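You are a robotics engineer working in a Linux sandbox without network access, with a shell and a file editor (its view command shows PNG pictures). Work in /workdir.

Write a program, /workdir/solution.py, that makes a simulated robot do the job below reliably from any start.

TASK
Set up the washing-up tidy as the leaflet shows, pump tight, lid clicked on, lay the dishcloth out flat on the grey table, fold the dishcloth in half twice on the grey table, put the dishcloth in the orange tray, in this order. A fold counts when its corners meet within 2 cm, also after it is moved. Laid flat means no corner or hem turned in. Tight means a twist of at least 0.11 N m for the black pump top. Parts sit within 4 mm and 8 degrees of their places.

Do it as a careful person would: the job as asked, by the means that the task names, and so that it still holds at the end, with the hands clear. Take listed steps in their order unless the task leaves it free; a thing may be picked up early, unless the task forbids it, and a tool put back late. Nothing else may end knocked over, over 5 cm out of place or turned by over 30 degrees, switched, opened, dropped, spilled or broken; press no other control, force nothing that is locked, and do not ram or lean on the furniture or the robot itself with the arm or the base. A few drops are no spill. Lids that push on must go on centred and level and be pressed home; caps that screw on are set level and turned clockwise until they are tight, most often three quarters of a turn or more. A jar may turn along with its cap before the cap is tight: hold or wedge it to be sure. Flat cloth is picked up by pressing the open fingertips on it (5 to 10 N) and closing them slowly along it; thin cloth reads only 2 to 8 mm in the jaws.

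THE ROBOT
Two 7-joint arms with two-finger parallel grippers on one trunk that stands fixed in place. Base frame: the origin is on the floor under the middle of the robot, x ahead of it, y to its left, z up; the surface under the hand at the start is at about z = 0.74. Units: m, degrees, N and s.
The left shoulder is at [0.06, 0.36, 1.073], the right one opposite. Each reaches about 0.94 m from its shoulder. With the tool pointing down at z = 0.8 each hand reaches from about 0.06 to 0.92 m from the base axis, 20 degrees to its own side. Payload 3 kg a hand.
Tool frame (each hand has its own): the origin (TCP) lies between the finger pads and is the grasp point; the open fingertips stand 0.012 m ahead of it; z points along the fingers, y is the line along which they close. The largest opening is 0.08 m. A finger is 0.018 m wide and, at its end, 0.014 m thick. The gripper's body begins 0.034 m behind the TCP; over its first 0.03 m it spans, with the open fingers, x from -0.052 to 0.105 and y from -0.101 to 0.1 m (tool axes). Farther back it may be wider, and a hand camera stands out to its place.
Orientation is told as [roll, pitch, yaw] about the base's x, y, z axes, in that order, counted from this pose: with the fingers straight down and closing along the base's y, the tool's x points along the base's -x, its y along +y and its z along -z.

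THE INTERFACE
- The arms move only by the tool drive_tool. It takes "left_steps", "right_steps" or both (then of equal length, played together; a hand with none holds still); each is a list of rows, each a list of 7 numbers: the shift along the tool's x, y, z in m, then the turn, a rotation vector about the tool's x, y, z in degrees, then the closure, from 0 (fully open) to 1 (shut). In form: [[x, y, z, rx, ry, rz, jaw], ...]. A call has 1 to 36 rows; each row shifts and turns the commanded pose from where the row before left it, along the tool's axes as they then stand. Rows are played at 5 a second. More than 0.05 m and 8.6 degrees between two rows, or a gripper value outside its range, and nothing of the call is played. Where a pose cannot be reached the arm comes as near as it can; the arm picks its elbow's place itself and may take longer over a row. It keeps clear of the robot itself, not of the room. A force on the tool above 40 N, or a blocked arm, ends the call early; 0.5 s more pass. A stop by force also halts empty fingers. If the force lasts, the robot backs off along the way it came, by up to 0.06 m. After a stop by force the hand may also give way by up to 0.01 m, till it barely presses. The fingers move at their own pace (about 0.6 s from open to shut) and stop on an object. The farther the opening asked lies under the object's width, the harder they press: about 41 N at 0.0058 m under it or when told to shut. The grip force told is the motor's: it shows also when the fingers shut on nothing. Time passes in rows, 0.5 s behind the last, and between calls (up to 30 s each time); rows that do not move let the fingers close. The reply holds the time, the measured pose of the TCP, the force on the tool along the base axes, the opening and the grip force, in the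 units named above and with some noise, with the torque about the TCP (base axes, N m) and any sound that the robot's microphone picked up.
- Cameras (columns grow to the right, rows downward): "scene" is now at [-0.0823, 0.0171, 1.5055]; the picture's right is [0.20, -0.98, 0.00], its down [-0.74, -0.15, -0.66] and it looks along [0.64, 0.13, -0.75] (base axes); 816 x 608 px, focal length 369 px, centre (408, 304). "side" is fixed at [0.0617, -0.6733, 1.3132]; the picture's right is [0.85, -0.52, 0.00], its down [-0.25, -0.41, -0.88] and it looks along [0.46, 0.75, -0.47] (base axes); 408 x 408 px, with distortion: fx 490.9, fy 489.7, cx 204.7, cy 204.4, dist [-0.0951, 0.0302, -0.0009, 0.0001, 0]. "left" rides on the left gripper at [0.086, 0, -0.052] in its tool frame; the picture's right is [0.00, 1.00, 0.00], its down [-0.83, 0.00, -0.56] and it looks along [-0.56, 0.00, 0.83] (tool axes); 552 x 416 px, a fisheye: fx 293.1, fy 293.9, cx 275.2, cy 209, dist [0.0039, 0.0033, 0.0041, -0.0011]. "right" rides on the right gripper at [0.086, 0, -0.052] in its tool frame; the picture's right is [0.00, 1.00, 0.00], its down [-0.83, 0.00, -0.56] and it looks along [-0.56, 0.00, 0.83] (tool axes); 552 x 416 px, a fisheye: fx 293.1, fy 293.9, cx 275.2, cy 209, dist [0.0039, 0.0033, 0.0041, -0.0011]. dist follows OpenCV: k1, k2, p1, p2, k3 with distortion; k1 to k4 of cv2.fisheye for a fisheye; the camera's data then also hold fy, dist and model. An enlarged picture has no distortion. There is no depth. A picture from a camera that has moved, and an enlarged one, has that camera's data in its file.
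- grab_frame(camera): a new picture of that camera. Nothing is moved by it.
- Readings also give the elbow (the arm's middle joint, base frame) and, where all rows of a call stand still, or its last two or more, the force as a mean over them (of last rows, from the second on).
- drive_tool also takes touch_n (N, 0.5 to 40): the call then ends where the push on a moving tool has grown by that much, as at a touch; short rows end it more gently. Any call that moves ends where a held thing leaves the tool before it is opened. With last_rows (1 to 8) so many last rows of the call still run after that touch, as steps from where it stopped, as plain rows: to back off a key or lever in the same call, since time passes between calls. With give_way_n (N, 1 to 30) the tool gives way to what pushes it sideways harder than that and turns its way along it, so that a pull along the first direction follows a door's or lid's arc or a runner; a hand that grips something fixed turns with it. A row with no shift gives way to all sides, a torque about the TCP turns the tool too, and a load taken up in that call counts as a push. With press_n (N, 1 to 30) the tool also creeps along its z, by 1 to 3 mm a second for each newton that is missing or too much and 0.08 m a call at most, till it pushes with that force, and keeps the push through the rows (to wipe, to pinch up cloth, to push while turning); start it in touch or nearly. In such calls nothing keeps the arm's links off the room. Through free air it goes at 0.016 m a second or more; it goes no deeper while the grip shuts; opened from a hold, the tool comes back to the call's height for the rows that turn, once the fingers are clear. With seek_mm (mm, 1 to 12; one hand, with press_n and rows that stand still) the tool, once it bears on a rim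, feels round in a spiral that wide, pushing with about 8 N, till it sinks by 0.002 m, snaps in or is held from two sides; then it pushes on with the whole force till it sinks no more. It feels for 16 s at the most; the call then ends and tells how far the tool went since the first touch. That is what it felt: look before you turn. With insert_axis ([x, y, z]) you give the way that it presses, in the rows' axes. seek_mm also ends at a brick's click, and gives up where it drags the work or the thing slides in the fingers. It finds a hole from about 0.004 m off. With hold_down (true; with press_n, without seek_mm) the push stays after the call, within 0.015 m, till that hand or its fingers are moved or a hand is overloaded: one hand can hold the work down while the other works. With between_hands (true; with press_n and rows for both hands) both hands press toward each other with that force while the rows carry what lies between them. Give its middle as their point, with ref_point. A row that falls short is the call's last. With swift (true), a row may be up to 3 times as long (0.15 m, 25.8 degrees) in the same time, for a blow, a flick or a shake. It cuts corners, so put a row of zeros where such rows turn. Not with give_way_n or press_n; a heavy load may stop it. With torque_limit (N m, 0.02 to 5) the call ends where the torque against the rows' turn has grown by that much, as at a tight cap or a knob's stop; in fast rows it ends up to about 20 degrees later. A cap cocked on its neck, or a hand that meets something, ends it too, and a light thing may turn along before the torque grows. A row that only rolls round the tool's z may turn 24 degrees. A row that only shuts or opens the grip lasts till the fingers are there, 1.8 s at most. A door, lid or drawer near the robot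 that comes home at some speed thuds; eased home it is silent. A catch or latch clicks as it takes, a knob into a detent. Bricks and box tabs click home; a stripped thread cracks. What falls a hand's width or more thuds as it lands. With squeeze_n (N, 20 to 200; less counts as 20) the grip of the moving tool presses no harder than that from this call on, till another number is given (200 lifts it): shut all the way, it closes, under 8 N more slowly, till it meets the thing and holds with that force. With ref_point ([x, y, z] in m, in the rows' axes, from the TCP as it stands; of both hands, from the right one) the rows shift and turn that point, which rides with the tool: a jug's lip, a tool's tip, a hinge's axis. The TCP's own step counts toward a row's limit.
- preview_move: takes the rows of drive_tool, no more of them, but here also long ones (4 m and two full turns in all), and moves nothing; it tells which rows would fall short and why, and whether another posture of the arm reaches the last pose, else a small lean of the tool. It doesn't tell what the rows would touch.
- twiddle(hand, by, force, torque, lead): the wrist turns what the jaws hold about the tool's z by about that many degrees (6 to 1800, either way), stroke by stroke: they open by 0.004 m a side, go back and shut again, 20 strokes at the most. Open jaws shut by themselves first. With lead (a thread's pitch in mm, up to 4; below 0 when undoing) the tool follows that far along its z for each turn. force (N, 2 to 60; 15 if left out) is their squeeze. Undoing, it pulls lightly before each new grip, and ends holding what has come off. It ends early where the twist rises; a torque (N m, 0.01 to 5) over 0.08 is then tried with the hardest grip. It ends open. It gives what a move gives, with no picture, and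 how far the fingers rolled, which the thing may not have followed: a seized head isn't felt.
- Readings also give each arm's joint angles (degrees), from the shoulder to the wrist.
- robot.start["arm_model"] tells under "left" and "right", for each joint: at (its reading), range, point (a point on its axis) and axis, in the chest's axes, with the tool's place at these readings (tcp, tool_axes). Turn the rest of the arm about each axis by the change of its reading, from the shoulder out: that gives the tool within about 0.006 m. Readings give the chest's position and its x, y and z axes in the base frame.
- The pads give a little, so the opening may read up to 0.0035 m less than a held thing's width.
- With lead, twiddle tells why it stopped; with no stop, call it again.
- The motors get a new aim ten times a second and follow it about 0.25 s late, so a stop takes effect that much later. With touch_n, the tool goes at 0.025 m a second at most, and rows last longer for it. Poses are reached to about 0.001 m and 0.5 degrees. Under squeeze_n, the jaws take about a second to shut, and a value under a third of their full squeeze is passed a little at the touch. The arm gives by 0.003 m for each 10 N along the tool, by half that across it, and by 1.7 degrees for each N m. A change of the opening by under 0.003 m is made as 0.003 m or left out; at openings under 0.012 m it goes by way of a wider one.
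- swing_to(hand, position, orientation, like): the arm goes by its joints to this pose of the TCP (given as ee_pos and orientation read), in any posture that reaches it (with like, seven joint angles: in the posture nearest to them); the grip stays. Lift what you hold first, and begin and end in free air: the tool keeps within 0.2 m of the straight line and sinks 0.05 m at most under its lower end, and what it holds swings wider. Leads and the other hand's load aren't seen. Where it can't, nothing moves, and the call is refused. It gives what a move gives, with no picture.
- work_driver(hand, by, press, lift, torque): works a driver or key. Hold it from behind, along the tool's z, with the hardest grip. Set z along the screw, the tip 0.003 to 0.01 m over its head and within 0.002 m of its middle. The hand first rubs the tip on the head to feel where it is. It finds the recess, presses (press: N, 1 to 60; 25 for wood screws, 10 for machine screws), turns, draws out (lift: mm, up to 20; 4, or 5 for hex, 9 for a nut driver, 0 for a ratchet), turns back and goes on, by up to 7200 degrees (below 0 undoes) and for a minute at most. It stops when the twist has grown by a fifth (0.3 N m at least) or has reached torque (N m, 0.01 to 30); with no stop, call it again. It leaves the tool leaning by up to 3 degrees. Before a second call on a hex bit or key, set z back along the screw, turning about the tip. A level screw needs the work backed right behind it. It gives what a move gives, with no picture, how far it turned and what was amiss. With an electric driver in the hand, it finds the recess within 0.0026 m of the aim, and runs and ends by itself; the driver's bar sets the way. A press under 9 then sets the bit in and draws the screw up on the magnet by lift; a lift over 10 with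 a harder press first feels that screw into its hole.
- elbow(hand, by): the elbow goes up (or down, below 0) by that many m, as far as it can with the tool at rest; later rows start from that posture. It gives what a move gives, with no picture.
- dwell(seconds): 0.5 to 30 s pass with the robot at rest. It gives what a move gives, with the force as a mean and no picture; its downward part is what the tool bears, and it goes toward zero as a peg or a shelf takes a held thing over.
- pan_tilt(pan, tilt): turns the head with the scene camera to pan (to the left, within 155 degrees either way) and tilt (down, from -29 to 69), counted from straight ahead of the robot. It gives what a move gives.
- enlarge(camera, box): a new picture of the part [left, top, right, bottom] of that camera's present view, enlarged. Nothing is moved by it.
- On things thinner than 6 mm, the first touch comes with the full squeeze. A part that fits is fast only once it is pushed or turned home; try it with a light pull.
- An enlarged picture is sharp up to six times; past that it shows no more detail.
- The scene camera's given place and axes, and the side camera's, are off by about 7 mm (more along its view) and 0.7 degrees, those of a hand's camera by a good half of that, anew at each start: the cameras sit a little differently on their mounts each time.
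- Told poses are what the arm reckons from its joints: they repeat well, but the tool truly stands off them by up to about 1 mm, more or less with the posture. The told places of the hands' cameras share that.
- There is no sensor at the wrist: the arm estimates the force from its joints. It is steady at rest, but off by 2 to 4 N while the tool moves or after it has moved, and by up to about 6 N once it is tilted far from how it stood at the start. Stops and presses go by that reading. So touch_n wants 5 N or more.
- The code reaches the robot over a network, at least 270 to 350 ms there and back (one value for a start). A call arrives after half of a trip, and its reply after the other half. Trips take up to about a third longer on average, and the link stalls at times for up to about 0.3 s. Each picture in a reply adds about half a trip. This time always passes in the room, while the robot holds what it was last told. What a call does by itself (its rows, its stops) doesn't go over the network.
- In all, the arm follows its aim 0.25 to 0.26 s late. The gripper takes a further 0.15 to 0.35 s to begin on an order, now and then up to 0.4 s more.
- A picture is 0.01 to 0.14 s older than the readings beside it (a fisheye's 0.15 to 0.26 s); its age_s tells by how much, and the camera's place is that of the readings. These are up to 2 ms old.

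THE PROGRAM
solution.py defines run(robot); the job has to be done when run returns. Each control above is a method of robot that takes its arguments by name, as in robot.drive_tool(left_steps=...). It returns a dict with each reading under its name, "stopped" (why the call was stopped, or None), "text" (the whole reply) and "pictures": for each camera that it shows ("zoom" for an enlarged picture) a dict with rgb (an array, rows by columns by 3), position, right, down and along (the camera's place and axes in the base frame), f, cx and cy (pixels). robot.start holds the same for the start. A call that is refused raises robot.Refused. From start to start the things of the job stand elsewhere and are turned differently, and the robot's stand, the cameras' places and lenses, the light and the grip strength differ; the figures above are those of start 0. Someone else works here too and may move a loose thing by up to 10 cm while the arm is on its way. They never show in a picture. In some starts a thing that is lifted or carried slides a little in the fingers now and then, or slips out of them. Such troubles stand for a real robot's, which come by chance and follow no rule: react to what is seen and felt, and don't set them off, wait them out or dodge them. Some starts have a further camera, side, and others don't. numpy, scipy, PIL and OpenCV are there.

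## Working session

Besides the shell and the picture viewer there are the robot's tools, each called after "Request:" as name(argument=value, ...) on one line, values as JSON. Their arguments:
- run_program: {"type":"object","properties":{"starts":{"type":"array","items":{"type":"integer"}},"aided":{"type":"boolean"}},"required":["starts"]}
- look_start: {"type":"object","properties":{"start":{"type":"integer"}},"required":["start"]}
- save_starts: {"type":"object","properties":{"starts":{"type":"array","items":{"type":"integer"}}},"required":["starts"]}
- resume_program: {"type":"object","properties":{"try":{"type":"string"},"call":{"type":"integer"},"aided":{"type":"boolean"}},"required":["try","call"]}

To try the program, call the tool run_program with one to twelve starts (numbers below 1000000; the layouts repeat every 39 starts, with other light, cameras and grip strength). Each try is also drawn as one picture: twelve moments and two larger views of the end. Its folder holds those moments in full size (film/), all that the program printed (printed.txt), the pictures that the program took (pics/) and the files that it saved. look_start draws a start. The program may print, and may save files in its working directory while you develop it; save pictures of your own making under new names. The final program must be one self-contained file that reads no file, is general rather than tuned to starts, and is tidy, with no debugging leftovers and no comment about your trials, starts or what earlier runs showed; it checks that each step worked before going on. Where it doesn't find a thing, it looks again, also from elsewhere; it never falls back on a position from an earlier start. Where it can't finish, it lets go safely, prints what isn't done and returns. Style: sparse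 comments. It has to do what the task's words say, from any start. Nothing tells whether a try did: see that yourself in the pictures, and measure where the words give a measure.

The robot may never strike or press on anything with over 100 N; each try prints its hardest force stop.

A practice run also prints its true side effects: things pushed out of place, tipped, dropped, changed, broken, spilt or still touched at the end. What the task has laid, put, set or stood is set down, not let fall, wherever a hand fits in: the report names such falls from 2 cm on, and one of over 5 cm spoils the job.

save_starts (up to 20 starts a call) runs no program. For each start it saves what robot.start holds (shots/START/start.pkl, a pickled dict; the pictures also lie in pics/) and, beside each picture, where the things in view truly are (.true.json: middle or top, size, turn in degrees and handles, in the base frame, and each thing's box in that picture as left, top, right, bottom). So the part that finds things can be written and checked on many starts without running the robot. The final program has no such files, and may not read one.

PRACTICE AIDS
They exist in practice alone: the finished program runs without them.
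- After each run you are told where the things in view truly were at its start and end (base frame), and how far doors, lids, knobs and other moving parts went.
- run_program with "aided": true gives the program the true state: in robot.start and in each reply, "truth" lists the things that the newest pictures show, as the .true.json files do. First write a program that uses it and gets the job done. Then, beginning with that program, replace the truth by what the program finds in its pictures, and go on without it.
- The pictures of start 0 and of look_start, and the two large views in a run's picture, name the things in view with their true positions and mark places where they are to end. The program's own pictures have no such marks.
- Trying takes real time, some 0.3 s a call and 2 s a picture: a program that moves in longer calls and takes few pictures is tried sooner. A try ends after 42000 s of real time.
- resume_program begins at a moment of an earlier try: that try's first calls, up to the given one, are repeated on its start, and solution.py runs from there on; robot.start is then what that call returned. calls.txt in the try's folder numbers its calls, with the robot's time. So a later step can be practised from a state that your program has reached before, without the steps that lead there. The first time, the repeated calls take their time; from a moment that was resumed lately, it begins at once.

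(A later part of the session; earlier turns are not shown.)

Request:
run_program(starts=[0,2,4,6,7,8,9,10,11,12,14,19], aided=true)

```text
start 0: the program ran to its end; ended at 419 s after 157 calls; force stops 0; side effects: none; picture: runs/028_start0/film.png
truly, at the start (base frame, m): tidy base middle [0.737, 0.398, 0.751], turned 91.0 degrees; brown soap bottle middle [0.527, 0.503, 0.789], turned 24.0 degrees; brush dish middle [0.478, 0.295, 0.754], turned 95.0 degrees; steel tin middle [0.61, 0.525, 0.777], turned -11.0 degrees; round pot brush middle [0.485, 0.383, 0.772], turned 107.0 degrees; black pump top middle [0.606, 0.327, 0.754], turned -64.0 degrees; wooden tin lid middle [0.639, 0.242, 0.748], turned -25.0 degrees; dishcloth middle [0.654, 0.066, 0.756], its own corners [[0.624, 0.073, 0.741], [0.607, 0.003, 0.748], [0.685, -0.021, 0.741], [0.691, 0.191, 0.741]], 28% lying open; grey table top [0.748, 0.14, 0.74], turned -90.0 degrees; tray top [0.556, -0.181, 0.744], turned -96.0 degrees; pump block middle [0.589, 0.422, 0.768], turned -72.0 degrees; orange tray middle [0.556, -0.181, 0.751], turned -96.0 degrees
truly, at the end (base frame, m): tidy base middle [0.737, 0.398, 0.751], turned 91.0 degrees; brown soap bottle middle [0.527, 0.503, 0.789], turned 24.0 degrees; brush dish middle [0.478, 0.295, 0.754], turned 95.0 degrees; steel tin middle [0.61, 0.525, 0.777], turned -11.0 degrees; round pot brush middle [0.485, 0.383, 0.772], turned 107.0 degrees; black pump top middle [0.606, 0.327, 0.754], turned -64.0 degrees; wooden tin lid middle [0.639, 0.242, 0.748], turned -25.0 degrees; dishcloth middle [0.548, -0.171, 0.749], its own corners [[0.475, -0.099, 0.75], [0.471, -0.095, 0.745], [0.479, -0.094, 0.746], [0.48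, -0.099, 0.749]], 26% lying open; grey table top [0.748, 0.14, 0.74], turned -90.0 degrees; tray top [0.555, -0.181, 0.744], turned -96.0 degrees; pump block middle [0.589, 0.422, 0.768], turned -72.0 degrees
done
corners apart 11 mm, open 0.26

start 2: the program ran to its end; ended at 373 s after 141 calls; force stops 0; side effects: none; picture: runs/028_start2/film.png
truly, at the start (base frame, m): tidy base middle [0.664, 0.339, 0.751], turned -96.0 degrees; brown soap bottle middle [0.444, 0.458, 0.789], turned 160.0 degrees; brush dish middle [0.369, 0.359, 0.754], turned -142.0 degrees; steel tin middle [0.556, 0.473, 0.777], turned -24.0 degrees; round pot brush middle [0.386, 0.167, 0.772], turned -106.0 degrees; black pump top middle [0.487, 0.263, 0.754], turned -42.0 degrees; wooden tin lid middle [0.337, 0.253, 0.748], turned -122.0 degrees; dishcloth middle [0.565, 0.037, 0.757], its own corners [[0.536, 0.033, 0.741], [0.512, -0.031, 0.762], [0.579, -0.066, 0.741], [0.676, 0.149, 0.741]], 35% lying open; grey table top [0.648, 0.09, 0.74], turned -90.0 degrees; tray top [0.625, -0.176, 0.744], turned -104.0 degrees; pump block middle [0.536, 0.373, 0.768], turned -77.0 degrees; orange tray middle [0.625, -0.176, 0.751], turned -104.0 degrees; tidy leaflet middle [0.871, 0.286, 0.873], turned -86.0 degrees
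truly, at the end (base frame, m): tidy base middle [0.664, 0.339, 0.751], turned -96.0 degrees; brown soap bottle middle [0.444, 0.458, 0.789], turned 160.0 degrees; brush dish middle [0.369, 0.359, 0.754], turned -142.0 degrees; steel tin middle [0.556, 0.473, 0.777], turned -24.0 degrees; round pot brush middle [0.386, 0.167, 0.772], turned -106.0 degrees; black pump top middle [0.487, 0.263, 0.754], turned -42.0 degrees; wooden tin lid middle [0.337, 0.253, 0.748], turned -122.0 degrees; dishcloth middle [0.623, -0.171, 0.749], its own corners [[0.557, -0.093, 0.752], [0.568, -0.1, 0.745], [0.564, -0.087, 0.752], [0.569, -0.088, 0.753]], 27% lying open; grey table top [0.648, 0.09, 0.74], turned -90.0 degrees; tray top [0.624, -0.177, 0.744], turned -104.0 degrees; pump block middle [0.536, 0.373, 0.768], turned -77.0 degrees; drip stand insert middle [0.774, -0.635, 0.937], turned -90.0 degrees; drip stand middle [0.779, -0.635, 0.926], turned -90.0 degrees
done
corners apart 15 mm, open 0.27

start 4: the program ran to its end; ended at 1751 s after 754 calls; force stops 0; side effects: none; picture: runs/028_start4/film.png
truly, at the start (base frame, m): tidy base middle [0.759, 0.449, 0.751], turned 121.0 degrees; brown soap bottle middle [0.608, 0.539, 0.789], turned -74.0 degrees; brush dish middle [0.462, 0.564, 0.754], turned -55.0 degrees; steel tin middle [0.585, 0.318, 0.777], turned -85.0 degrees; round pot brush middle [0.533, 0.446, 0.772], turned -2.0 degrees; black pump top middle [0.434, 0.436, 0.754], turned -164.0 degrees; wooden tin lid middle [0.506, 0.298, 0.748], turned -26.0 degrees; dishcloth middle [0.666, 0.116, 0.757], its own corners [[0.64, 0.135, 0.741], [0.625, 0.034, 0.764], [0.656, 0.018, 0.752], [0.768, 0.213, 0.741]], 30%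 lying open; grey table top [0.748, 0.19, 0.74], turned -90.0 degrees; tray top [0.574, -0.051, 0.744], turned -97.0 degrees; orange tray middle [0.574, -0.051, 0.751], turned -97.0 degrees; pump block middle [0.624, 0.462, 0.768], turned -72.0 degrees
truly, at the end (base frame, m): tidy base middle [0.759, 0.449, 0.751], turned 121.0 degrees; brown soap bottle middle [0.608, 0.539, 0.789], turned -74.0 degrees; brush dish middle [0.462, 0.564, 0.754], turned -55.0 degrees; steel tin middle [0.585, 0.318, 0.777], turned -85.0 degrees; round pot brush middle [0.533, 0.446, 0.772], turned -2.0 degrees; black pump top middle [0.434, 0.436, 0.754], turned -164.0 degrees; wooden tin lid middle [0.506, 0.298, 0.748], turned -26.0 degrees; dishcloth middle [0.568, -0.043, 0.749], its own corners [[0.485, 0.014, 0.755], [0.492, 0.033, 0.746], [0.495, 0.031, 0.751], [0.506, 0.006, 0.748]], 27% lying open; grey table top [0.748, 0.19, 0.74], turned -90.0 degrees; tray top [0.573, -0.051, 0.744], turned -97.0 degrees; pump block middle [0.624, 0.462, 0.768], turned -72.0 degrees
done
corners apart 30 mm, open 0.27

start 6: the program ran to its end; ended at 1949 s after 855 calls; force stops 0; side effects: st cloth on the floor; picture: runs/028_start6/film.png
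truly, at the start (base frame, m): tidy base middle [0.712, 0.293, 0.751], turned 89.0 degrees; brown soap bottle middle [0.718, 0.522, 0.789], turned 74.0 degrees; brush dish middle [0.611, 0.445, 0.754], turned 25.0 degrees; steel tin middle [0.447, 0.201, 0.777], turned -145.0 degrees; round pot brush middle [0.613, 0.197, 0.772], turned -21.0 degrees; black pump top middle [0.418, 0.46, 0.754], turned 96.0 degrees; wooden tin lid middle [0.605, 0.279, 0.748], turned -152.0 degrees; dishcloth middle [0.592, 0.032, 0.759], its own corners [[0.576, 0.046, 0.741], [0.543, -0.019, 0.768], [0.567, -0.038, 0.808], [0.712, 0.113, 0.745]], 21% lying open; grey table top [0.698, 0.09, 0.74], turned -90.0 degrees; tray top [0.551, -0.172, 0.744], turned -82.0 degrees; pump block middle [0.527, 0.359, 0.768], turned -111.0 degrees; orange tray middle [0.551, -0.172, 0.751], turned -82.0 degrees
truly, at the end (base frame, m): tidy base middle [0.712, 0.293, 0.751], turned 89.0 degrees; brown soap bottle middle [0.718, 0.522, 0.789], turned 74.0 degrees; brush dish middle [0.611, 0.445, 0.754], turned 25.0 degrees; steel tin middle [0.447, 0.201, 0.777], turned -145.0 degrees; round pot brush middle [0.613, 0.197, 0.772], turned -21.0 degrees; black pump top middle [0.418, 0.46, 0.754], turned 96.0 degrees; wooden tin lid middle [0.605, 0.279, 0.748], turned -152.0 degrees; dishcloth middle [0.353, -0.054, 0.011], its own corners [[0.413, -0.229, 0.01], [0.418, 0.006, 0.011], [0.352, 0.125, 0.002], [0.384, -0.107, 0.028]], 31% lying open; grey table top [0.698, 0.09, 0.74], turned -90.0 degrees; tray top [0.551, -0.172, 0.744], turned -83.0 degrees; orange tray middle [0.551, -0.172, 0.751], turned -83.0 degrees
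FAILED cannot find the dishcloth
corners apart 359 mm, open 0.31

start 7: the program ran to its end; ended at 983 s after 542 calls; force stops 0; side effects: st cloth on the floor; picture: runs/028_start7/film.png
truly, at the start (base frame, m): tidy base middle [0.7, 0.364, 0.751], turned -75.0 degrees; brown soap bottle middle [0.577, 0.483, 0.789], turned 6.0 degrees; brush dish middle [0.472, 0.481, 0.754], turned -88.0 degrees; steel tin middle [0.418, 0.559, 0.777], turned -31.0 degrees; round pot brush middle [0.426, 0.353, 0.772], turned -134.0 degrees; black pump top middle [0.541, 0.243, 0.754], turned -145.0 degrees; wooden tin lid middle [0.389, 0.453, 0.748], turned -166.0 degrees; dishcloth middle [0.634, 0.075, 0.758], its own corners [[0.61, 0.084, 0.741], [0.593, 0.035, 0.759], [0.62, -0.007, 0.748], [0.717, 0.128, 0.741]], 26% lying open; grey table top [0.698, 0.14, 0.74], turned -90.0 degrees; tray top [0.586, -0.132, 0.744], turned -70.0 degrees; pump block middle [0.507, 0.406, 0.768], turned -107.0 degrees; orange tray middle [0.586, -0.132, 0.751], turned -70.0 degrees
truly, at the end (base frame, m): tidy base middle [0.7, 0.364, 0.751], turned -75.0 degrees; brown soap bottle middle [0.577, 0.483, 0.789], turned 6.0 degrees; brush dish middle [0.472, 0.481, 0.754], turned -88.0 degrees; steel tin middle [0.418, 0.559, 0.777], turned -31.0 degrees; round pot brush middle [0.426, 0.353, 0.772], turned -134.0 degrees; black pump top middle [0.541, 0.243, 0.754], turned -145.0 degrees; wooden tin lid middle [0.389, 0.453, 0.748], turned -166.0 degrees; dishcloth middle [0.322, 0.059, 0.013], its own corners [[0.366, 0.256, 0.001], [0.36, 0.015, 0.001], [0.299, -0.138, 0.017], [0.27, 0.046, 0.001]], 27% lying open; grey table top [0.698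, 0.14, 0.74], turned -90.0 degrees; tray top [0.587, -0.133, 0.744], turned -71.0 degrees; orange tray middle [0.587, -0.133, 0.751], turned -71.0 degrees
FAILED cannot find the dishcloth
corners apart 400 mm, open 0.27

start 8: the program ran to its end; ended at 533 s after 211 calls; force stops 0; side effects: none; picture: runs/028_start8/film.png
truly, at the start (base frame, m): tidy base middle [0.582, 0.363, 0.751], turned -89.0 degrees; brown soap bottle middle [0.399, 0.317, 0.789], turned -4.0 degrees; brush dish middle [0.425, 0.515, 0.754], turned 67.0 degrees; steel tin middle [0.49, 0.336, 0.777], turned -170.0 degrees; round pot brush middle [0.52, 0.562, 0.772], turned -44.0 degrees; black pump top middle [0.376, 0.184, 0.754], turned -11.0 degrees; wooden tin lid middle [0.335, 0.511, 0.748], turned -103.0 degrees; dishcloth middle [0.504, 0.096, 0.755], its own corners [[0.478, 0.106, 0.741], [0.466, -0.003, 0.741], [0.48, 0.009, 0.744], [0.603, 0.208, 0.741]], 27% lying open; grey table top [0.598, 0.14, 0.74], turned -90.0 degrees; tray top [0.434, -0.174, 0.744], turned -92.0 degrees; pump block middle [0.481, 0.427, 0.768], turned -70.0 degrees; orange tray middle [0.434, -0.174, 0.751], turned -92.0 degrees
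truly, at the end (base frame, m): tidy base middle [0.582, 0.363, 0.751], turned -89.0 degrees; brown soap bottle middle [0.399, 0.317, 0.789], turned -4.0 degrees; brush dish middle [0.425, 0.515, 0.754], turned 67.0 degrees; steel tin middle [0.49, 0.336, 0.777], turned -170.0 degrees; round pot brush middle [0.52, 0.562, 0.772], turned -44.0 degrees; black pump top middle [0.381, 0.163, 0.754], turned -84.0 degrees; wooden tin lid middle [0.335, 0.511, 0.748], turned -103.0 degrees; dishcloth middle [0.424, -0.164, 0.748], its own corners [[0.339, -0.107, 0.751], [0.346, -0.098, 0.746], [0.344, -0.098, 0.748], [0.343, -0.101, 0.752]], 27% lying open; grey table top [0.598, 0.14, 0.74], turned -90.0 degrees; tray top [0.432, -0.172, 0.744], turned -92.0 degrees; pump block middle [0.481, 0.427, 0.768], turned -70.0 degrees; drip stand insert middle [0.724, -0.585, 0.937], turned -90.0 degrees; drip stand middle [0.729, -0.585, 0.926], turned -90.0 degrees
done
corners apart 12 mm, open 0.27

start 9: the program ran to its end; ended at 314 s after 141 calls; force stops 11, the hardest at 66 N; side effects: st cloth on the floor; picture: runs/028_start9/film.png
truly, at the start (base frame, m): tidy base middle [0.793, 0.359, 0.751], turned 101.0 degrees; brown soap bottle middle [0.576, 0.506, 0.789], turned 75.0 degrees; brush dish middle [0.509, 0.406, 0.754], turned 81.0 degrees; steel tin middle [0.613, 0.214, 0.777], turned 105.0 degrees; round pot brush middle [0.501, 0.482, 0.772], turned 8.0 degrees; black pump top middle [0.703, 0.486, 0.761], turned 25.0 degrees; wooden tin lid middle [0.539, 0.315, 0.748], turned -16.0 degrees; dishcloth middle [0.678, -0.014, 0.757], its own corners [[0.653, -0.008, 0.741], [0.63, -0.069, 0.749], [0.662, -0.104, 0.741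], [0.769, 0.093, 0.751]], 28% lying open; grey table top [0.748, 0.09, 0.74], turned -90.0 degrees; tray top [0.659, -0.225, 0.744], turned -87.0 degrees; pump block middle [0.61, 0.397, 0.768], turned -68.0 degrees; orange tray middle [0.659, -0.225, 0.751], turned -87.0 degrees
truly, at the end (base frame, m): tidy base middle [0.793, 0.359, 0.751], turned 101.0 degrees; brown soap bottle middle [0.576, 0.506, 0.789], turned 75.0 degrees; brush dish middle [0.509, 0.406, 0.754], turned 81.0 degrees; steel tin middle [0.613, 0.214, 0.777], turned 105.0 degrees; round pot brush middle [0.501, 0.482, 0.772], turned 8.0 degrees; black pump top middle [0.703, 0.486, 0.761], turned 25.0 degrees; wooden tin lid middle [0.539, 0.315, 0.748], turned -16.0 degrees; dishcloth middle [0.338, -0.336, 0.018], its own corners [[0.403, -0.346, 0.001], [0.336, -0.291, 0.001], [0.38, -0.418, 0.003], [0.382, -0.317, 0.038]], 23% lying open; grey table top [0.748, 0.09, 0.74], turned -90.0 degrees; tray top [0.658, -0.227, 0.744], turned -87.0 degrees; orange tray middle [0.658, -0.227, 0.751], turned -87.0 degrees
FAILED cannot find the dishcloth
corners apart 134 mm, open 0.23

start 10: the program ran to its end; ended at 2995 s after 1480 calls; force stops 3, the hardest at 68 N; side effects: none; picture: runs/028_start10/film.png
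truly, at the start (base frame, m): tidy base middle [0.68, 0.413, 0.751], turned -90.0 degrees; brown soap bottle middle [0.567, 0.46, 0.789], turned 0.0 degrees; brush dish middle [0.511, 0.246, 0.754], turned -95.0 degrees; steel tin middle [0.5, 0.352, 0.777], turned -94.0 degrees; round pot brush middle [0.474, 0.457, 0.772], turned -112.0 degrees; black pump top middle [0.57, 0.336, 0.791], turned -66.0 degrees; wooden tin lid middle [0.333, 0.266, 0.748], turned -1.0 degrees; dishcloth middle [0.57, 0.122, 0.756], its own corners [[0.524, 0.119, 0.741], [0.516, 0.036, 0.773], [0.576, 0.04, 0.741], [0.58, 0.194, 0.751]], 30% lying open; grey table top [0.648, 0.14, 0.74], turned -90.0 degrees; tray top [0.569, -0.138, 0.744], turned -90.0 degrees; orange tray middle [0.569, -0.138, 0.751], turned -90.0 degrees; pump block middle [0.578, 0.339, 0.768], turned -66.0 degrees
truly, at the end (base frame, m): tidy base middle [0.68, 0.413, 0.751], turned -90.0 degrees; brown soap bottle middle [0.567, 0.46, 0.789], turned 0.0 degrees; brush dish middle [0.511, 0.246, 0.754], turned -95.0 degrees; steel tin middle [0.5, 0.352, 0.777], turned -94.0 degrees; round pot brush middle [0.474, 0.457, 0.772], turned -112.0 degrees; black pump top middle [0.57, 0.336, 0.791], turned -66.0 degrees; wooden tin lid middle [0.333, 0.266, 0.748], turned -1.0 degrees; dishcloth middle [0.439, -0.022, 0.741], its own corners [[0.573, -0.183, 0.741], [0.312, -0.183, 0.741], [0.298, 0.141, 0.743], [0.537, 0.105, 0.746]], 98% lying open; grey table top [0.648, 0.14, 0.74], turned -90.0 degrees; tray top [0.839, -0.19, 0.744], turned -90.0 degrees; orange tray middle [0.839, -0.19, 0.751], turned -90.0 degrees
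FAILED there is no free way for the right arm
corners apart 425 mm, open 0.98

start 11: the program ran to its end; ended at 444 s after 168 calls; force stops 0; side effects: none; picture: runs/028_start11/film.png
truly, at the start (base frame, m): tidy base middle [0.609, 0.369, 0.751], turned -91.0 degrees; brown soap bottle middle [0.507, 0.394, 0.789], turned -85.0 degrees; brush dish middle [0.416, 0.358, 0.754], turned -128.0 degrees; steel tin middle [0.421, 0.494, 0.777], turned 167.0 degrees; round pot brush middle [0.406, 0.275, 0.772], turned -96.0 degrees; black pump top middle [0.715, 0.353, 0.754], turned -38.0 degrees; wooden tin lid middle [0.334, 0.202, 0.748], turned -119.0 degrees; dishcloth middle [0.558, 0.041, 0.758], its own corners [[0.535, 0.049, 0.741], [0.5, 0.018, 0.761], [0.539, -0.05, 0.741], [0.661, 0.136, 0.741]], 29% lying open; grey table top [0.648, 0.09, 0.74], turned -90.0 degrees; tray top [0.512, -0.226, 0.744], turned -94.0 degrees; orange tray middle [0.512, -0.226, 0.751], turned -94.0 degrees; pump block middle [0.523, 0.269, 0.768], turned -87.0 degrees
truly, at the end (base frame, m): tidy base middle [0.609, 0.369, 0.751], turned -91.0 degrees; brown soap bottle middle [0.507, 0.394, 0.789], turned -85.0 degrees; brush dish middle [0.416, 0.358, 0.754], turned -128.0 degrees; steel tin middle [0.421, 0.494, 0.777], turned 167.0 degrees; round pot brush middle [0.406, 0.275, 0.772], turned -96.0 degrees; black pump top middle [0.715, 0.353, 0.754], turned -38.0 degrees; wooden tin lid middle [0.334, 0.202, 0.748], turned -119.0 degrees; dishcloth middle [0.506, -0.218, 0.748], its own corners [[0.427, -0.154, 0.752], [0.439, -0.158, 0.745], [0.428, -0.148, 0.75], [0.435, -0.148, 0.751]], 27% lying open; grey table top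 [0.648, 0.09, 0.74], turned -90.0 degrees; tray top [0.513, -0.227, 0.744], turned -94.0 degrees; pump block middle [0.523, 0.269, 0.768], turned -87.0 degrees; drip stand insert middle [0.774, -0.635, 0.937], turned -90.0 degrees; drip stand middle [0.779, -0.635, 0.926], turned -90.0 degrees
done
corners apart 16 mm, open 0.27

start 12: the program ran to its end; ended at 2941 s after 1031 calls; force stops 1, the hardest at 92 N; side effects: none; picture: runs/028_start12/film.png
truly, at the start (base frame, m): tidy base middle [0.853, 0.324, 0.751], turned -102.0 degrees; brown soap bottle middle [0.731, 0.196, 0.789], turned -6.0 degrees; brush dish middle [0.604, 0.437, 0.754], turned -142.0 degrees; steel tin middle [0.695, 0.278, 0.777], turned 84.0 degrees; round pot brush middle [0.512, 0.339, 0.772], turned 118.0 degrees; black pump top middle [0.479, 0.454, 0.754], turned 133.0 degrees; wooden tin lid middle [0.7, 0.418, 0.748], turned 18.0 degrees; dishcloth middle [0.739, 0.025, 0.761], its own corners [[0.711, 0.038, 0.741], [0.708, -0.05, 0.765], [0.737, -0.059, 0.76], [0.767, 0.116, 0.745]], 20% lying open; grey table top [0.798, 0.09, 0.74], turned -90.0 degrees; tray top [0.66, -0.208, 0.744], turned -94.0 degrees; pump block middle [0.561, 0.242, 0.768], turned -108.0 degrees; orange tray middle [0.66, -0.208, 0.751], turned -94.0 degrees
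truly, at the end (base frame, m): tidy base middle [0.856, 0.331, 0.751], turned -101.0 degrees; brown soap bottle middle [0.92, 0.076, 0.765], turned -24.0 degrees; brush dish middle [0.604, 0.437, 0.754], turned -142.0 degrees; steel tin middle [0.695, 0.278, 0.777], turned 84.0 degrees; round pot brush middle [0.512, 0.339, 0.772], turned 118.0 degrees; black pump top middle [0.479, 0.454, 0.754], turned 133.0 degrees; wooden tin lid middle [0.7, 0.418, 0.748], turned 18.0 degrees; dishcloth middle [0.655, -0.199, 0.749], its own corners [[0.581, -0.127, 0.749], [0.592, -0.146, 0.759], [0.573, -0.147, 0.768], [0.577, -0.129, 0.75]], 27% lying open; grey table top [0.798, 0.09, 0.74], turned -90.0 degrees; tray top [0.661, -0.209, 0.744], turned -94.0 degrees; pump block middle [0.561, 0.242, 0.768], turned -108.0 degrees
done
corners apart 29 mm, open 0.27

start 14: the program ran to its end; ended at 2253 s after 922 calls; force stops 0; side effects: none; picture: runs/028_start14/film.png
truly, at the start (base frame, m): tidy base middle [0.768, 0.286, 0.751], turned -75.0 degrees; brown soap bottle middle [0.517, 0.309, 0.789], turned 78.0 degrees; brush dish middle [0.696, 0.468, 0.754], turned 162.0 degrees; steel tin middle [0.546, 0.475, 0.777], turned 169.0 degrees; round pot brush middle [0.468, 0.216, 0.772], turned 176.0 degrees; black pump top middle [0.475, 0.383, 0.754], turned -86.0 degrees; wooden tin lid middle [0.635, 0.195, 0.748], turned 19.0 degrees; dishcloth middle [0.649, -0.004, 0.758], its own corners [[0.617, 0.012, 0.741], [0.582, -0.039, 0.753], [0.631, -0.091, 0.762], [0.767, 0.088, 0.741]], 29% lying open; grey table top [0.748, 0.09, 0.74], turned -90.0 degrees; tray top [0.542, -0.192, 0.744], turned -81.0 degrees; orange tray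 middle [0.542, -0.192, 0.751], turned -81.0 degrees; pump block middle [0.633, 0.278, 0.768], turned -68.0 degrees
truly, at the end (base frame, m): tidy base middle [0.768, 0.286, 0.751], turned -75.0 degrees; brown soap bottle middle [0.517, 0.309, 0.789], turned 78.0 degrees; brush dish middle [0.696, 0.468, 0.754], turned 162.0 degrees; steel tin middle [0.546, 0.475, 0.777], turned 169.0 degrees; round pot brush middle [0.468, 0.216, 0.772], turned 176.0 degrees; black pump top middle [0.475, 0.383, 0.754], turned -86.0 degrees; wooden tin lid middle [0.634, 0.208, 0.748], turned 14.0 degrees; dishcloth middle [0.535, -0.185, 0.749], its own corners [[0.441, -0.13, 0.745], [0.452, -0.158, 0.747], [0.453, -0.136, 0.757], [0.45, -0.13, 0.751]], 27% lying open; grey table top [0.748, 0.09, 0.74], turned -90.0 degrees; tray top [0.543, -0.191, 0.744], turned -81.0 degrees; pump block middle [0.633, 0.278, 0.768], turned -68.0 degrees
done
corners apart 30 mm, open 0.27

start 19: the program ran to its end; ended at 3580 s after 1354 calls; force stops 0; side effects: none; picture: runs/028_start19/film.png
truly, at the start (base frame, m): tidy base middle [0.75, 0.345, 0.751], turned -110.0 degrees; brown soap bottle middle [0.526, 0.489, 0.789], turned -87.0 degrees; brush dish middle [0.713, 0.515, 0.754], turned 112.0 degrees; steel tin middle [0.456, 0.261, 0.777], turned -152.0 degrees; round pot brush middle [0.633, 0.554, 0.772], turned 79.0 degrees; black pump top middle [0.488, 0.369, 0.754], turned 131.0 degrees; wooden tin lid middle [0.456, 0.552, 0.748], turned -176.0 degrees; dishcloth middle [0.69, 0.056, 0.756], its own corners [[0.656, 0.072, 0.741], [0.611, 0.021, 0.771], [0.694, -0.015, 0.741], [0.739, 0.119, 0.756]], 29% lying open; grey table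 top [0.748, 0.14, 0.74], turned -90.0 degrees; tray top [0.598, -0.128, 0.744], turned -67.0 degrees; orange tray middle [0.598, -0.128, 0.751], turned -67.0 degrees; pump block middle [0.633, 0.401, 0.768], turned -87.0 degrees
truly, at the end (base frame, m): tidy base middle [0.75, 0.345, 0.751], turned -110.0 degrees; brown soap bottle middle [0.526, 0.489, 0.789], turned -87.0 degrees; brush dish middle [0.713, 0.515, 0.754], turned 112.0 degrees; steel tin middle [0.456, 0.261, 0.777], turned -152.0 degrees; round pot brush middle [0.633, 0.554, 0.772], turned 79.0 degrees; black pump top middle [0.488, 0.369, 0.754], turned 131.0 degrees; wooden tin lid middle [0.456, 0.552, 0.748], turned -176.0 degrees; dishcloth middle [0.51, 0.03, 0.744], its own corners [[0.439, -0.1, 0.75], [0.366, -0.012, 0.686], [0.453, 0.158, 0.741], [0.663, 0.013, 0.746]], 60% lying open; grey table top [0.748, 0.14, 0.74], turned -90.0 degrees; tray top [0.6, -0.128, 0.744], turned -68.0 degrees; orange tray middle [0.6, -0.128, 0.751], turned -68.0 degrees
FAILED the dishcloth does not lie flat
corners apart 304 mm, open 0.60
```

```bash
cd /workdir && for s in 0 2 8 11; do echo "=== $s"; grep -E 'CLOTH|TROUBLE|FAILED|TUG|SPREAD|SPAN|HELD|TURN OVER|FOLD|STOW|offer|SHAPE|flaws|SLIP|DRAG' runs/028_start$s/log.txt | cut -c1-170; done | head -150
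```

```text
=== 0
CLOTH 1 share 0.29 open 0.28 top 65 (624   73  1) (607    3  8) (685  -21  1) (691  191  1) | 72 82 212 136 max 212 
CLOTH 2 share 0.29 open 0.28 top 65 (624   73  1) (607    3  8) (685  -21  1) (691  191  1) | 72 82 212 136 max 212 
CLOTH 3 share 0.29 open 0.28 top 65 (624   73  1) (607    3  8) (685  -21  1) (691  191  1) | 72 82 212 136 max 212 
TUG 0.08 0.25
CLOTH 4 share 0.39 open 0.37 top 54 (624   73  1) (607    3  7) (736  -79  1) (746  174  1) | 72 153 253 158 max 253 
SPREAD score 1.7 away ['0.07', '0.18'] nip 0
   HELD [0.0023, 0.0035]
   SPAN 0.216 0.0018 0.0025
CLOTH 5 share 0.98 open 0.96 top 13 (413  139  1) (413 -136  1) (734 -143  2) (746  126  2) | 275 321 269 333 max 427 
TURN OVER [0.028 0.253] 0.33
   offer off [40.3 41.5] y 12 true - seen [[3.0, -4.0, 1.0], [2.0, 0.0, 1.0]]
CLOTH 6 share 0.97 open 0.95 top 11 (376  127 -9) (370 -147 -7) (695 -155  1) (706  113  2) | 274 325 268 330 max 426 
   offer off [1. 4.] y 1 true - seen [[6.0, -5.0, -9.0], [-3.0, 0.0, -7.0]]
   HELD [0.0018, 0.0018]
CLOTH 7 share 1.02 open 0.99 top 5 (729  128  2) (733 -146  1) (398 -153  5) (394  123  1) | 274 335 276 335 max 434 
   flaws [-0.39  0.82  0.67  0.61  0.73  0.53  0.51] [275. 335. 271. 337.]
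FOLD
   offer off [23.5 26.6] y -7 true - seen [[1.0, 2.0, 1.0], [2.0, 1.0, 5.0]]
CLOTH 8 share 1.01 open 0.98 top 5 (705  132  2) (706 -143  1) (370 -145  0) (372  130 -6) | 275 336 275 333 max 435 
   offer off [-0.6 -1.2] y 0 true - seen [[3.0, 1.0, -6.0], [2.0, 2.0, 0.0]]
   HELD [0.0018, 0.0018]
CLOTH 9 share 0.52 open 0.51 top 13 (704  135  2) (705 -142  1) (696 -143  2) (700  129  3) | 277 9 272 7 max 278 
   SHAPE sides [279. 168. 275. 167.] errors [ 5.  0.  4. -1.] moved [[-1.0, 4.0], [-1.0, -1.0], [-1.0, -2.0], [-2.0, 2.0]] fill 1.01
FOLD
   offer off [333.9 167. ] y 142 true - seen [[1.0, 3.0, 2.0], [163.0, -5.0, 3.0]]
CLOTH 10 share 0.51 open 0.50 top 13 (368   77 -5) (643   76  1) (644   67  2) (373   73 -1) | 275 9 271 8 max 276 
   offer off [ 0.4 -3.5] y 4 true - seen [[-2.0, -2.0, -5.0], [7.0, 161.0, -1.0]]
   HELD [0.0028]
CLOTH 11 share 0.26 open 0.25 top 32 (643   71  4) (642   76  1) (643   67  2) (641   65  4) | 6 9 3 6 max 11 
   SHAPE sides [176. 137. 164. 139.] errors [ 8. -2. -4.  1.] moved [[-6.0, 2.0], [0.0, -6.0], [-2.0, 4.0], [-4.0, 1.0]] fill 1.01
STOW
   offer off [279.6] y -6 true - seen [[1.0, 1.0, 1.0]]
CLOTH 12 share 0.27 open 0.26 top 32 (363   88  0) (362   85 -11) (365   91 -3) (368   91  0) | 11 10 4 6 max 14 
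   offer off [-1.9] y 7 true - seen [[3.0, 0.0, 0.0]]
   HELD [0.0041]
CLOTH 13 share 0.26 open 0.26 top 32 (475  -99 10) (471  -95  5) (479  -94  6) (480  -99  9) | 8 8 6 5 max 11 
   SHAPE sides [138. 173. 141. 165.] errors [-0. -3. -1. -0.] moved [[-7.0, 9.0], [-4.0, 8.0], [-7.0, 10.0], [-7.0, 10.0]] fill 1.02
=== 2
CLOTH 1 share 0.36 open 0.35 top 57 (536   33  1) (512  -31 22) (579  -66  1) (676  149  1) | 72 78 236 182 max 244 
CLOTH 2 share 0.36 open 0.35 top 57 (536   33  1) (512  -31 22) (579  -66  1) (676  149  1) | 72 78 236 182 max 244 
CLOTH 3 share 0.37 open 0.36 top 57 (536   33  1) (511  -30 21) (583  -77  2) (676  149  1) | 71 88 244 182 max 244 
SPREAD score 2.6 away ['0.07', '0.15'] nip 0
   HELD [0.0024, 0.0024]
   SPAN 0.215 0.0022 0.0024
CLOTH 4 share 0.97 open 0.95 top 12 (319  132  1) (309 -144  1) (640 -153  7) (647  114  2) | 276 331 267 328 max 429 
TURN OVER [0.027 0.253] 0.33
   offer off [44.7 35.9] y 18 true - seen [[3.0, -1.0, 1.0], [2.0, 2.0, 1.0]]
CLOTH 5 share 0.97 open 0.97 top 10 (277  113 -11) (273 -161 -3) (606 -162  7) (604  107  2) | 274 333 269 327 max 429 
   offer off [0.4 3.1] y 0 true - seen [[5.0, -2.0, -11.0], [-2.0, 3.0, -3.0]]
   HELD [0.0019, 0.0019]
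CLOTH 6 share 1.02 open 1.00 top 5 (634  113  3) (635 -161  1) (297 -163  1) (299  115  1) | 274 338 278 335 max 436 
   flaws [-0.43  0.81  0.74  0.65  0.73  0.5   0.47] [275. 335. 272. 337.]
FOLD
   offer off [25.7 26. ] y -3 true - seen [[2.0, 5.0, 1.0], [-0.0, 2.0, 1.0]]
CLOTH 7 share 1.02 open 1.00 top 5 (609  115  3) (609 -159  1) (272 -159  1) (275  118 -4) | 274 337 277 334 max 434 
   offer off [ 0.4 -0.6] y 0 true - seen [[3.0, 4.0, -4.0], [1.0, 4.0, 1.0]]
   HELD [0.0019, 0.0019]
CLOTH 8 share 0.52 open 0.52 top 14 (610  116  3) (608 -160  1) (601 -157  9) (601  117  3) | 276 11 274 9 max 277 
   SHAPE sides [279. 168. 275. 168.] errors [ 4. -0.  3. -0.] moved [[0.0, 4.0], [-1.0, -1.0], [-1.0, -1.0], [0.0, 1.0]] fill 1.01
FOLD
   offer off [337.2 169.1] y 141 true - seen [[1.0, 2.0, 3.0], [160.0, -0.0, 3.0]]
CLOTH 9 share 0.52 open 0.53 top 13 (271   64 -1) (547   60  1) (544   53  9) (271   55 -1) | 276 11 273 9 max 276 
   offer off [ 1.4 -3.8] y 4 true - seen [[-2.0, 1.0, -1.0], [3.0, 160.0, -1.0]]
   HELD [0.0026]
CLOTH 10 share 0.26 open 0.27 top 29 (544   57  6) (547   60  1) (545   53  5) (548   45  5) | 7 8 9 13 max 16 
   SHAPE sides [178. 139. 165. 139.] errors [10. -1. -4.  1.] moved [[-3.0, 4.0], [1.0, -6.0], [-0.0, 4.0], [-2.0, 1.0]] fill 1.01
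STOW
   offer off [282.4] y 123 true - seen [[-2.0, -1.0, 6.0]]
CLOTH 11 share 0.27 open 0.27 top 29 (263  -66  3) (261  -65 -12) (265  -63  1) (270  -56  4) | 15 14 9 12 max 20 
   offer off [-4.] y -3 true - seen [[1.0, 3.0, -12.0]]
   HELD [0.0043]
CLOTH 12 share 0.26 open 0.27 top 32 (557  -93 12) (568 -100  5) (564  -87 12) (569  -88 13) | 15 15 5 13 max 15 
   SHAPE sides [134. 170. 143. 167.] errors [-5. -5.  2. -1.] moved [[-3.0, -0.0], [2.0, 3.0], [-2.0, 9.0], [-1.0, 11.0]] fill 1.02
=== 8
CLOTH 1 share 0.28 open 0.27 top 45 (478  106  1) (466   -3  1) (480    9  4) (603  208  1) | 110 19 234 161 max 252 
CLOTH 2 share 0.28 open 0.27 top 45 (478  106  1) (466   -3  1) (480    9  4) (603  208  1) | 110 19 234 161 max 252 
CLOTH 3 share 0.28 open 0.27 top 45 (478  106  1) (466   -3  1) (480    9  4) (603  208  1) | 110 19 234 161 max 252 
TUG 0.09 0.24
CLOTH 4 share 0.29 open 0.29 top 44 (469   53  1) (464  -61  1) (484  -54  1) (589  160  1) | 114 21 238 161 max 254 
TUG 0.09 0.24
CLOTH 5 share 0.29 open 0.29 top 44 (467   -5  1) (466 -119  1) (488 -113  1) (583  106  1) | 114 23 239 161 max 254 
SPREAD score -0.1 away ['0.08', '0.25'] nip 0
   HELD [0.0044, 0.0053]
   SPAN 0.223 0.0023 0.0032
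CLOTH 6 share 0.41 open 0.40 top 44 (513   20  2) (580 -154 11) (590 -133  1) (586  129  1) | 187 25 262 131 max 283 
TUG 0.20 0.28
CLOTH 7 share 0.49 open 0.48 top 43 (515    6  1) (624 -194 10) (667 -138  7) (581  114  2) | 228 71 266 127 max 311 
SPREAD score 1.5 away ['0.17', '0.15'] nip 0
   HELD [0.0044, 0.0025]
   SPAN 0.218 0.0023 0.0025
CLOTH 8 share 0.96 open 0.95 top 15 (264  126  1) (269 -150  1) (590 -140  5) (593  126  7) | 276 321 266 329 max 426 
TURN OVER [0.028 0.252] 0.33
   offer off [33.7 39.6] y 0 true - seen [[2.0, -0.0, 1.0], [1.0, 1.0, 1.0]]
CLOTH 9 share 0.98 open 0.96 top 12 (230  124 -2) (231 -152  1) (557 -145  2) (560  122  7) | 276 326 267 330 max 428 
   offer off [-1.8  1.4] y -2 true - seen [[4.0, -1.0, -2.0], [2.0, 1.0, 1.0]]
   HELD [0.0019, 0.0019]
CLOTH 10 share 1.02 open 1.00 top 5 (585  123  2) (584 -151  2) (248 -148  3) (250  129  4) | 274 336 277 335 max 436 
   flaws [-0.38  0.77  0.7   0.6   0.7   0.47  0.48] [274. 333. 273. 336.]
FOLD
   offer off [18.9 21.7] y -1 true - seen [[3.0, 6.0, 4.0], [-2.0, 3.0, 3.0]]
CLOTH 11 share 1.01 open 0.99 top 6 (566  122  2) (562 -153  2) (227 -147 -1) (231  129  3) | 275 335 276 335 max 435 
   offer off [-0.7 -0.4] y 0 true - seen [[4.0, 3.0, 3.0], [-1.0, 3.0, -1.0]]
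   HELD [0.0021, 0.0019]
CLOTH 12 share 0.52 open 0.52 top 9 (561  124  2) (559 -152  1) (560 -148  2) (560  125  4) | 276 4 273 2 max 277 
   SHAPE sides [277. 167. 276. 167.] errors [ 3.  0.  4. -1.] moved [[-3.0, 1.0], [-2.0, -2.0], [-2.0, -1.0], [-4.0, 3.0]] fill 1.01
FOLD
   offer off [331.2 164. ] y 137 true - seen [[1.0, 1.0, 4.0], [168.0, 0.0, 4.0]]
CLOTH 13 share 0.52 open 0.51 top 9 (232   79  2) (507   68  1) (503   69  2) (230   78  2) | 275 4 273 2 max 277 
   offer off [-0.5 -4.8] y 6 true - seen [[2.0, 1.0, 2.0], [7.0, 168.0, 2.0]]
CLOTH 14 share 0.52 open 0.51 top 8 (235   73  2) (508   67  1) (504   68  2) (233   72  4) | 273 4 271 3 max 275 
   offer off [ 1.7 -0.4] y -0 true - seen [[3.0, 1.0, 4.0], [5.0, 168.0, 4.0]]
   HELD [0.0027]
CLOTH 15 share 0.26 open 0.26 top 18 (498   68  7) (507   67  2) (503   68  3) (503   64  8) | 10 4 6 6 max 10 
   SHAPE sides [171. 137. 171. 139.] errors [ 4. -2.  2.  1.] moved [[-2.0, -1.0], [-2.0, -5.0], [-5.0, -0.0], [-1.0, 2.0]] fill 1.02
STOW
   offer off [285.4] y 43 true - seen [[-2.0, -2.0, 3.0]]
CLOTH 16 share 0.27 open 0.27 top 17 (224   25  5) (220   34 -2) (222   31  1) (225   32  6) | 12 5 6 7 max 12 
   offer off [-5.9] y 2 true - seen [[6.0, 5.0, -2.0]]
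CLOTH 17 share 0.27 open 0.27 top 17 (232   24  6) (227   33  2) (229   29  3) (232   30  7) | 11 5 5 6 max 11 
   offer off [2.4] y -0 true - seen [[7.0, 2.0, 3.0]]
   HELD [0.0042]
CLOTH 18 share 0.26 open 0.27 top 21 (339 -107 11) (346  -98  6) (344  -98  8) (343 -101 12) | 12 3 5 7 max 12 
   SHAPE sides [138. 170. 135. 172.] errors [-3. -1. -3. -1.] moved [[-7.0, 1.0], [-5.0, 4.0], [-6.0, 8.0], [-8.0, 5.0]] fill 1.01
=== 11
CLOTH 1 share 0.29 open 0.29 top 71 (535   49  1) (500   18 21) (539  -50  1) (661  136  1) | 51 81 222 153 max 222 
CLOTH 2 share 0.29 open 0.29 top 71 (535   49  1) (500   18 21) (539  -50  1) (661  136  1) | 51 81 222 153 max 222 
CLOTH 3 share 0.29 open 0.29 top 71 (535   49  1) (500   18 21) (539  -50  1) (661  136  1) | 51 81 222 153 max 222 
TUG 0.07 0.30
CLOTH 4 share 0.37 open 0.36 top 52 (535   49  1) (499   21 17) (545 -118  1) (691   92  1) | 48 147 256 162 max 256 
TUG 0.07 0.21
CLOTH 5 share 0.44 open 0.44 top 48 (534   48  1) (499   20 15) (558 -177  1) (709   46  1) | 47 206 269 175 max 269 
SPREAD score 2.3 away ['0.07', '0.15'] nip 0
   HELD [0.0034, 0.0026]
   SPAN 0.212 0.0023 0.0025
CLOTH 6 share 0.92 open 0.90 top 23 (319  126  1) (314 -150  1) (641 -150 14) (645   96  9) | 276 327 246 327 max 424 
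TURN OVER [0.027 0.252] 0.33
   offer off [44.5 40.3] y 12 true - seen [[2.0, -2.0, 1.0], [1.0, 4.0, 1.0]]
CLOTH 7 share 0.97 open 0.94 top 14 (276  115 -9) (270 -159 -5) (600 -163 13) (605  104  1) | 274 331 267 329 max 427 
   offer off [4.  2.4] y 1 true - seen [[-0.0, -0.0, -9.0], [-5.0, 4.0, -5.0]]
   HELD [0.002, 0.002]
CLOTH 8 share 1.01 open 1.00 top 6 (634  116  2) (638 -156  1) (302 -163  1) (300  115  1) | 272 336 278 334 max 434 
   flaws [-0.24  0.68  0.88  0.63  0.68  0.53  0.46] [275. 334. 270. 334.]
FOLD
   offer off [28.2 29.2] y -2 true - seen [[-1.0, 4.0, 1.0], [0.0, 2.0, 1.0]]
CLOTH 9 share 0.99 open 0.99 top 5 (607  118  2) (610 -155  1) (278 -161 -9) (275  116 -8) | 273 332 277 332 max 432 
   offer off [3.3 8.2] y 0 true - seen [[-1.0, 2.0, -8.0], [-3.0, 2.0, -9.0]]
CLOTH 10 share 0.97 open 0.98 top 6 (600  114  2) (602 -160  1) (277 -162 -19) (274  114 -16) | 274 326 276 326 max 428 
   offer off [-1.5  2.1] y -2 true - seen [[3.0, 3.0, -16.0], [2.0, 3.0, -19.0]]
   HELD [0.002, 0.0025]
```

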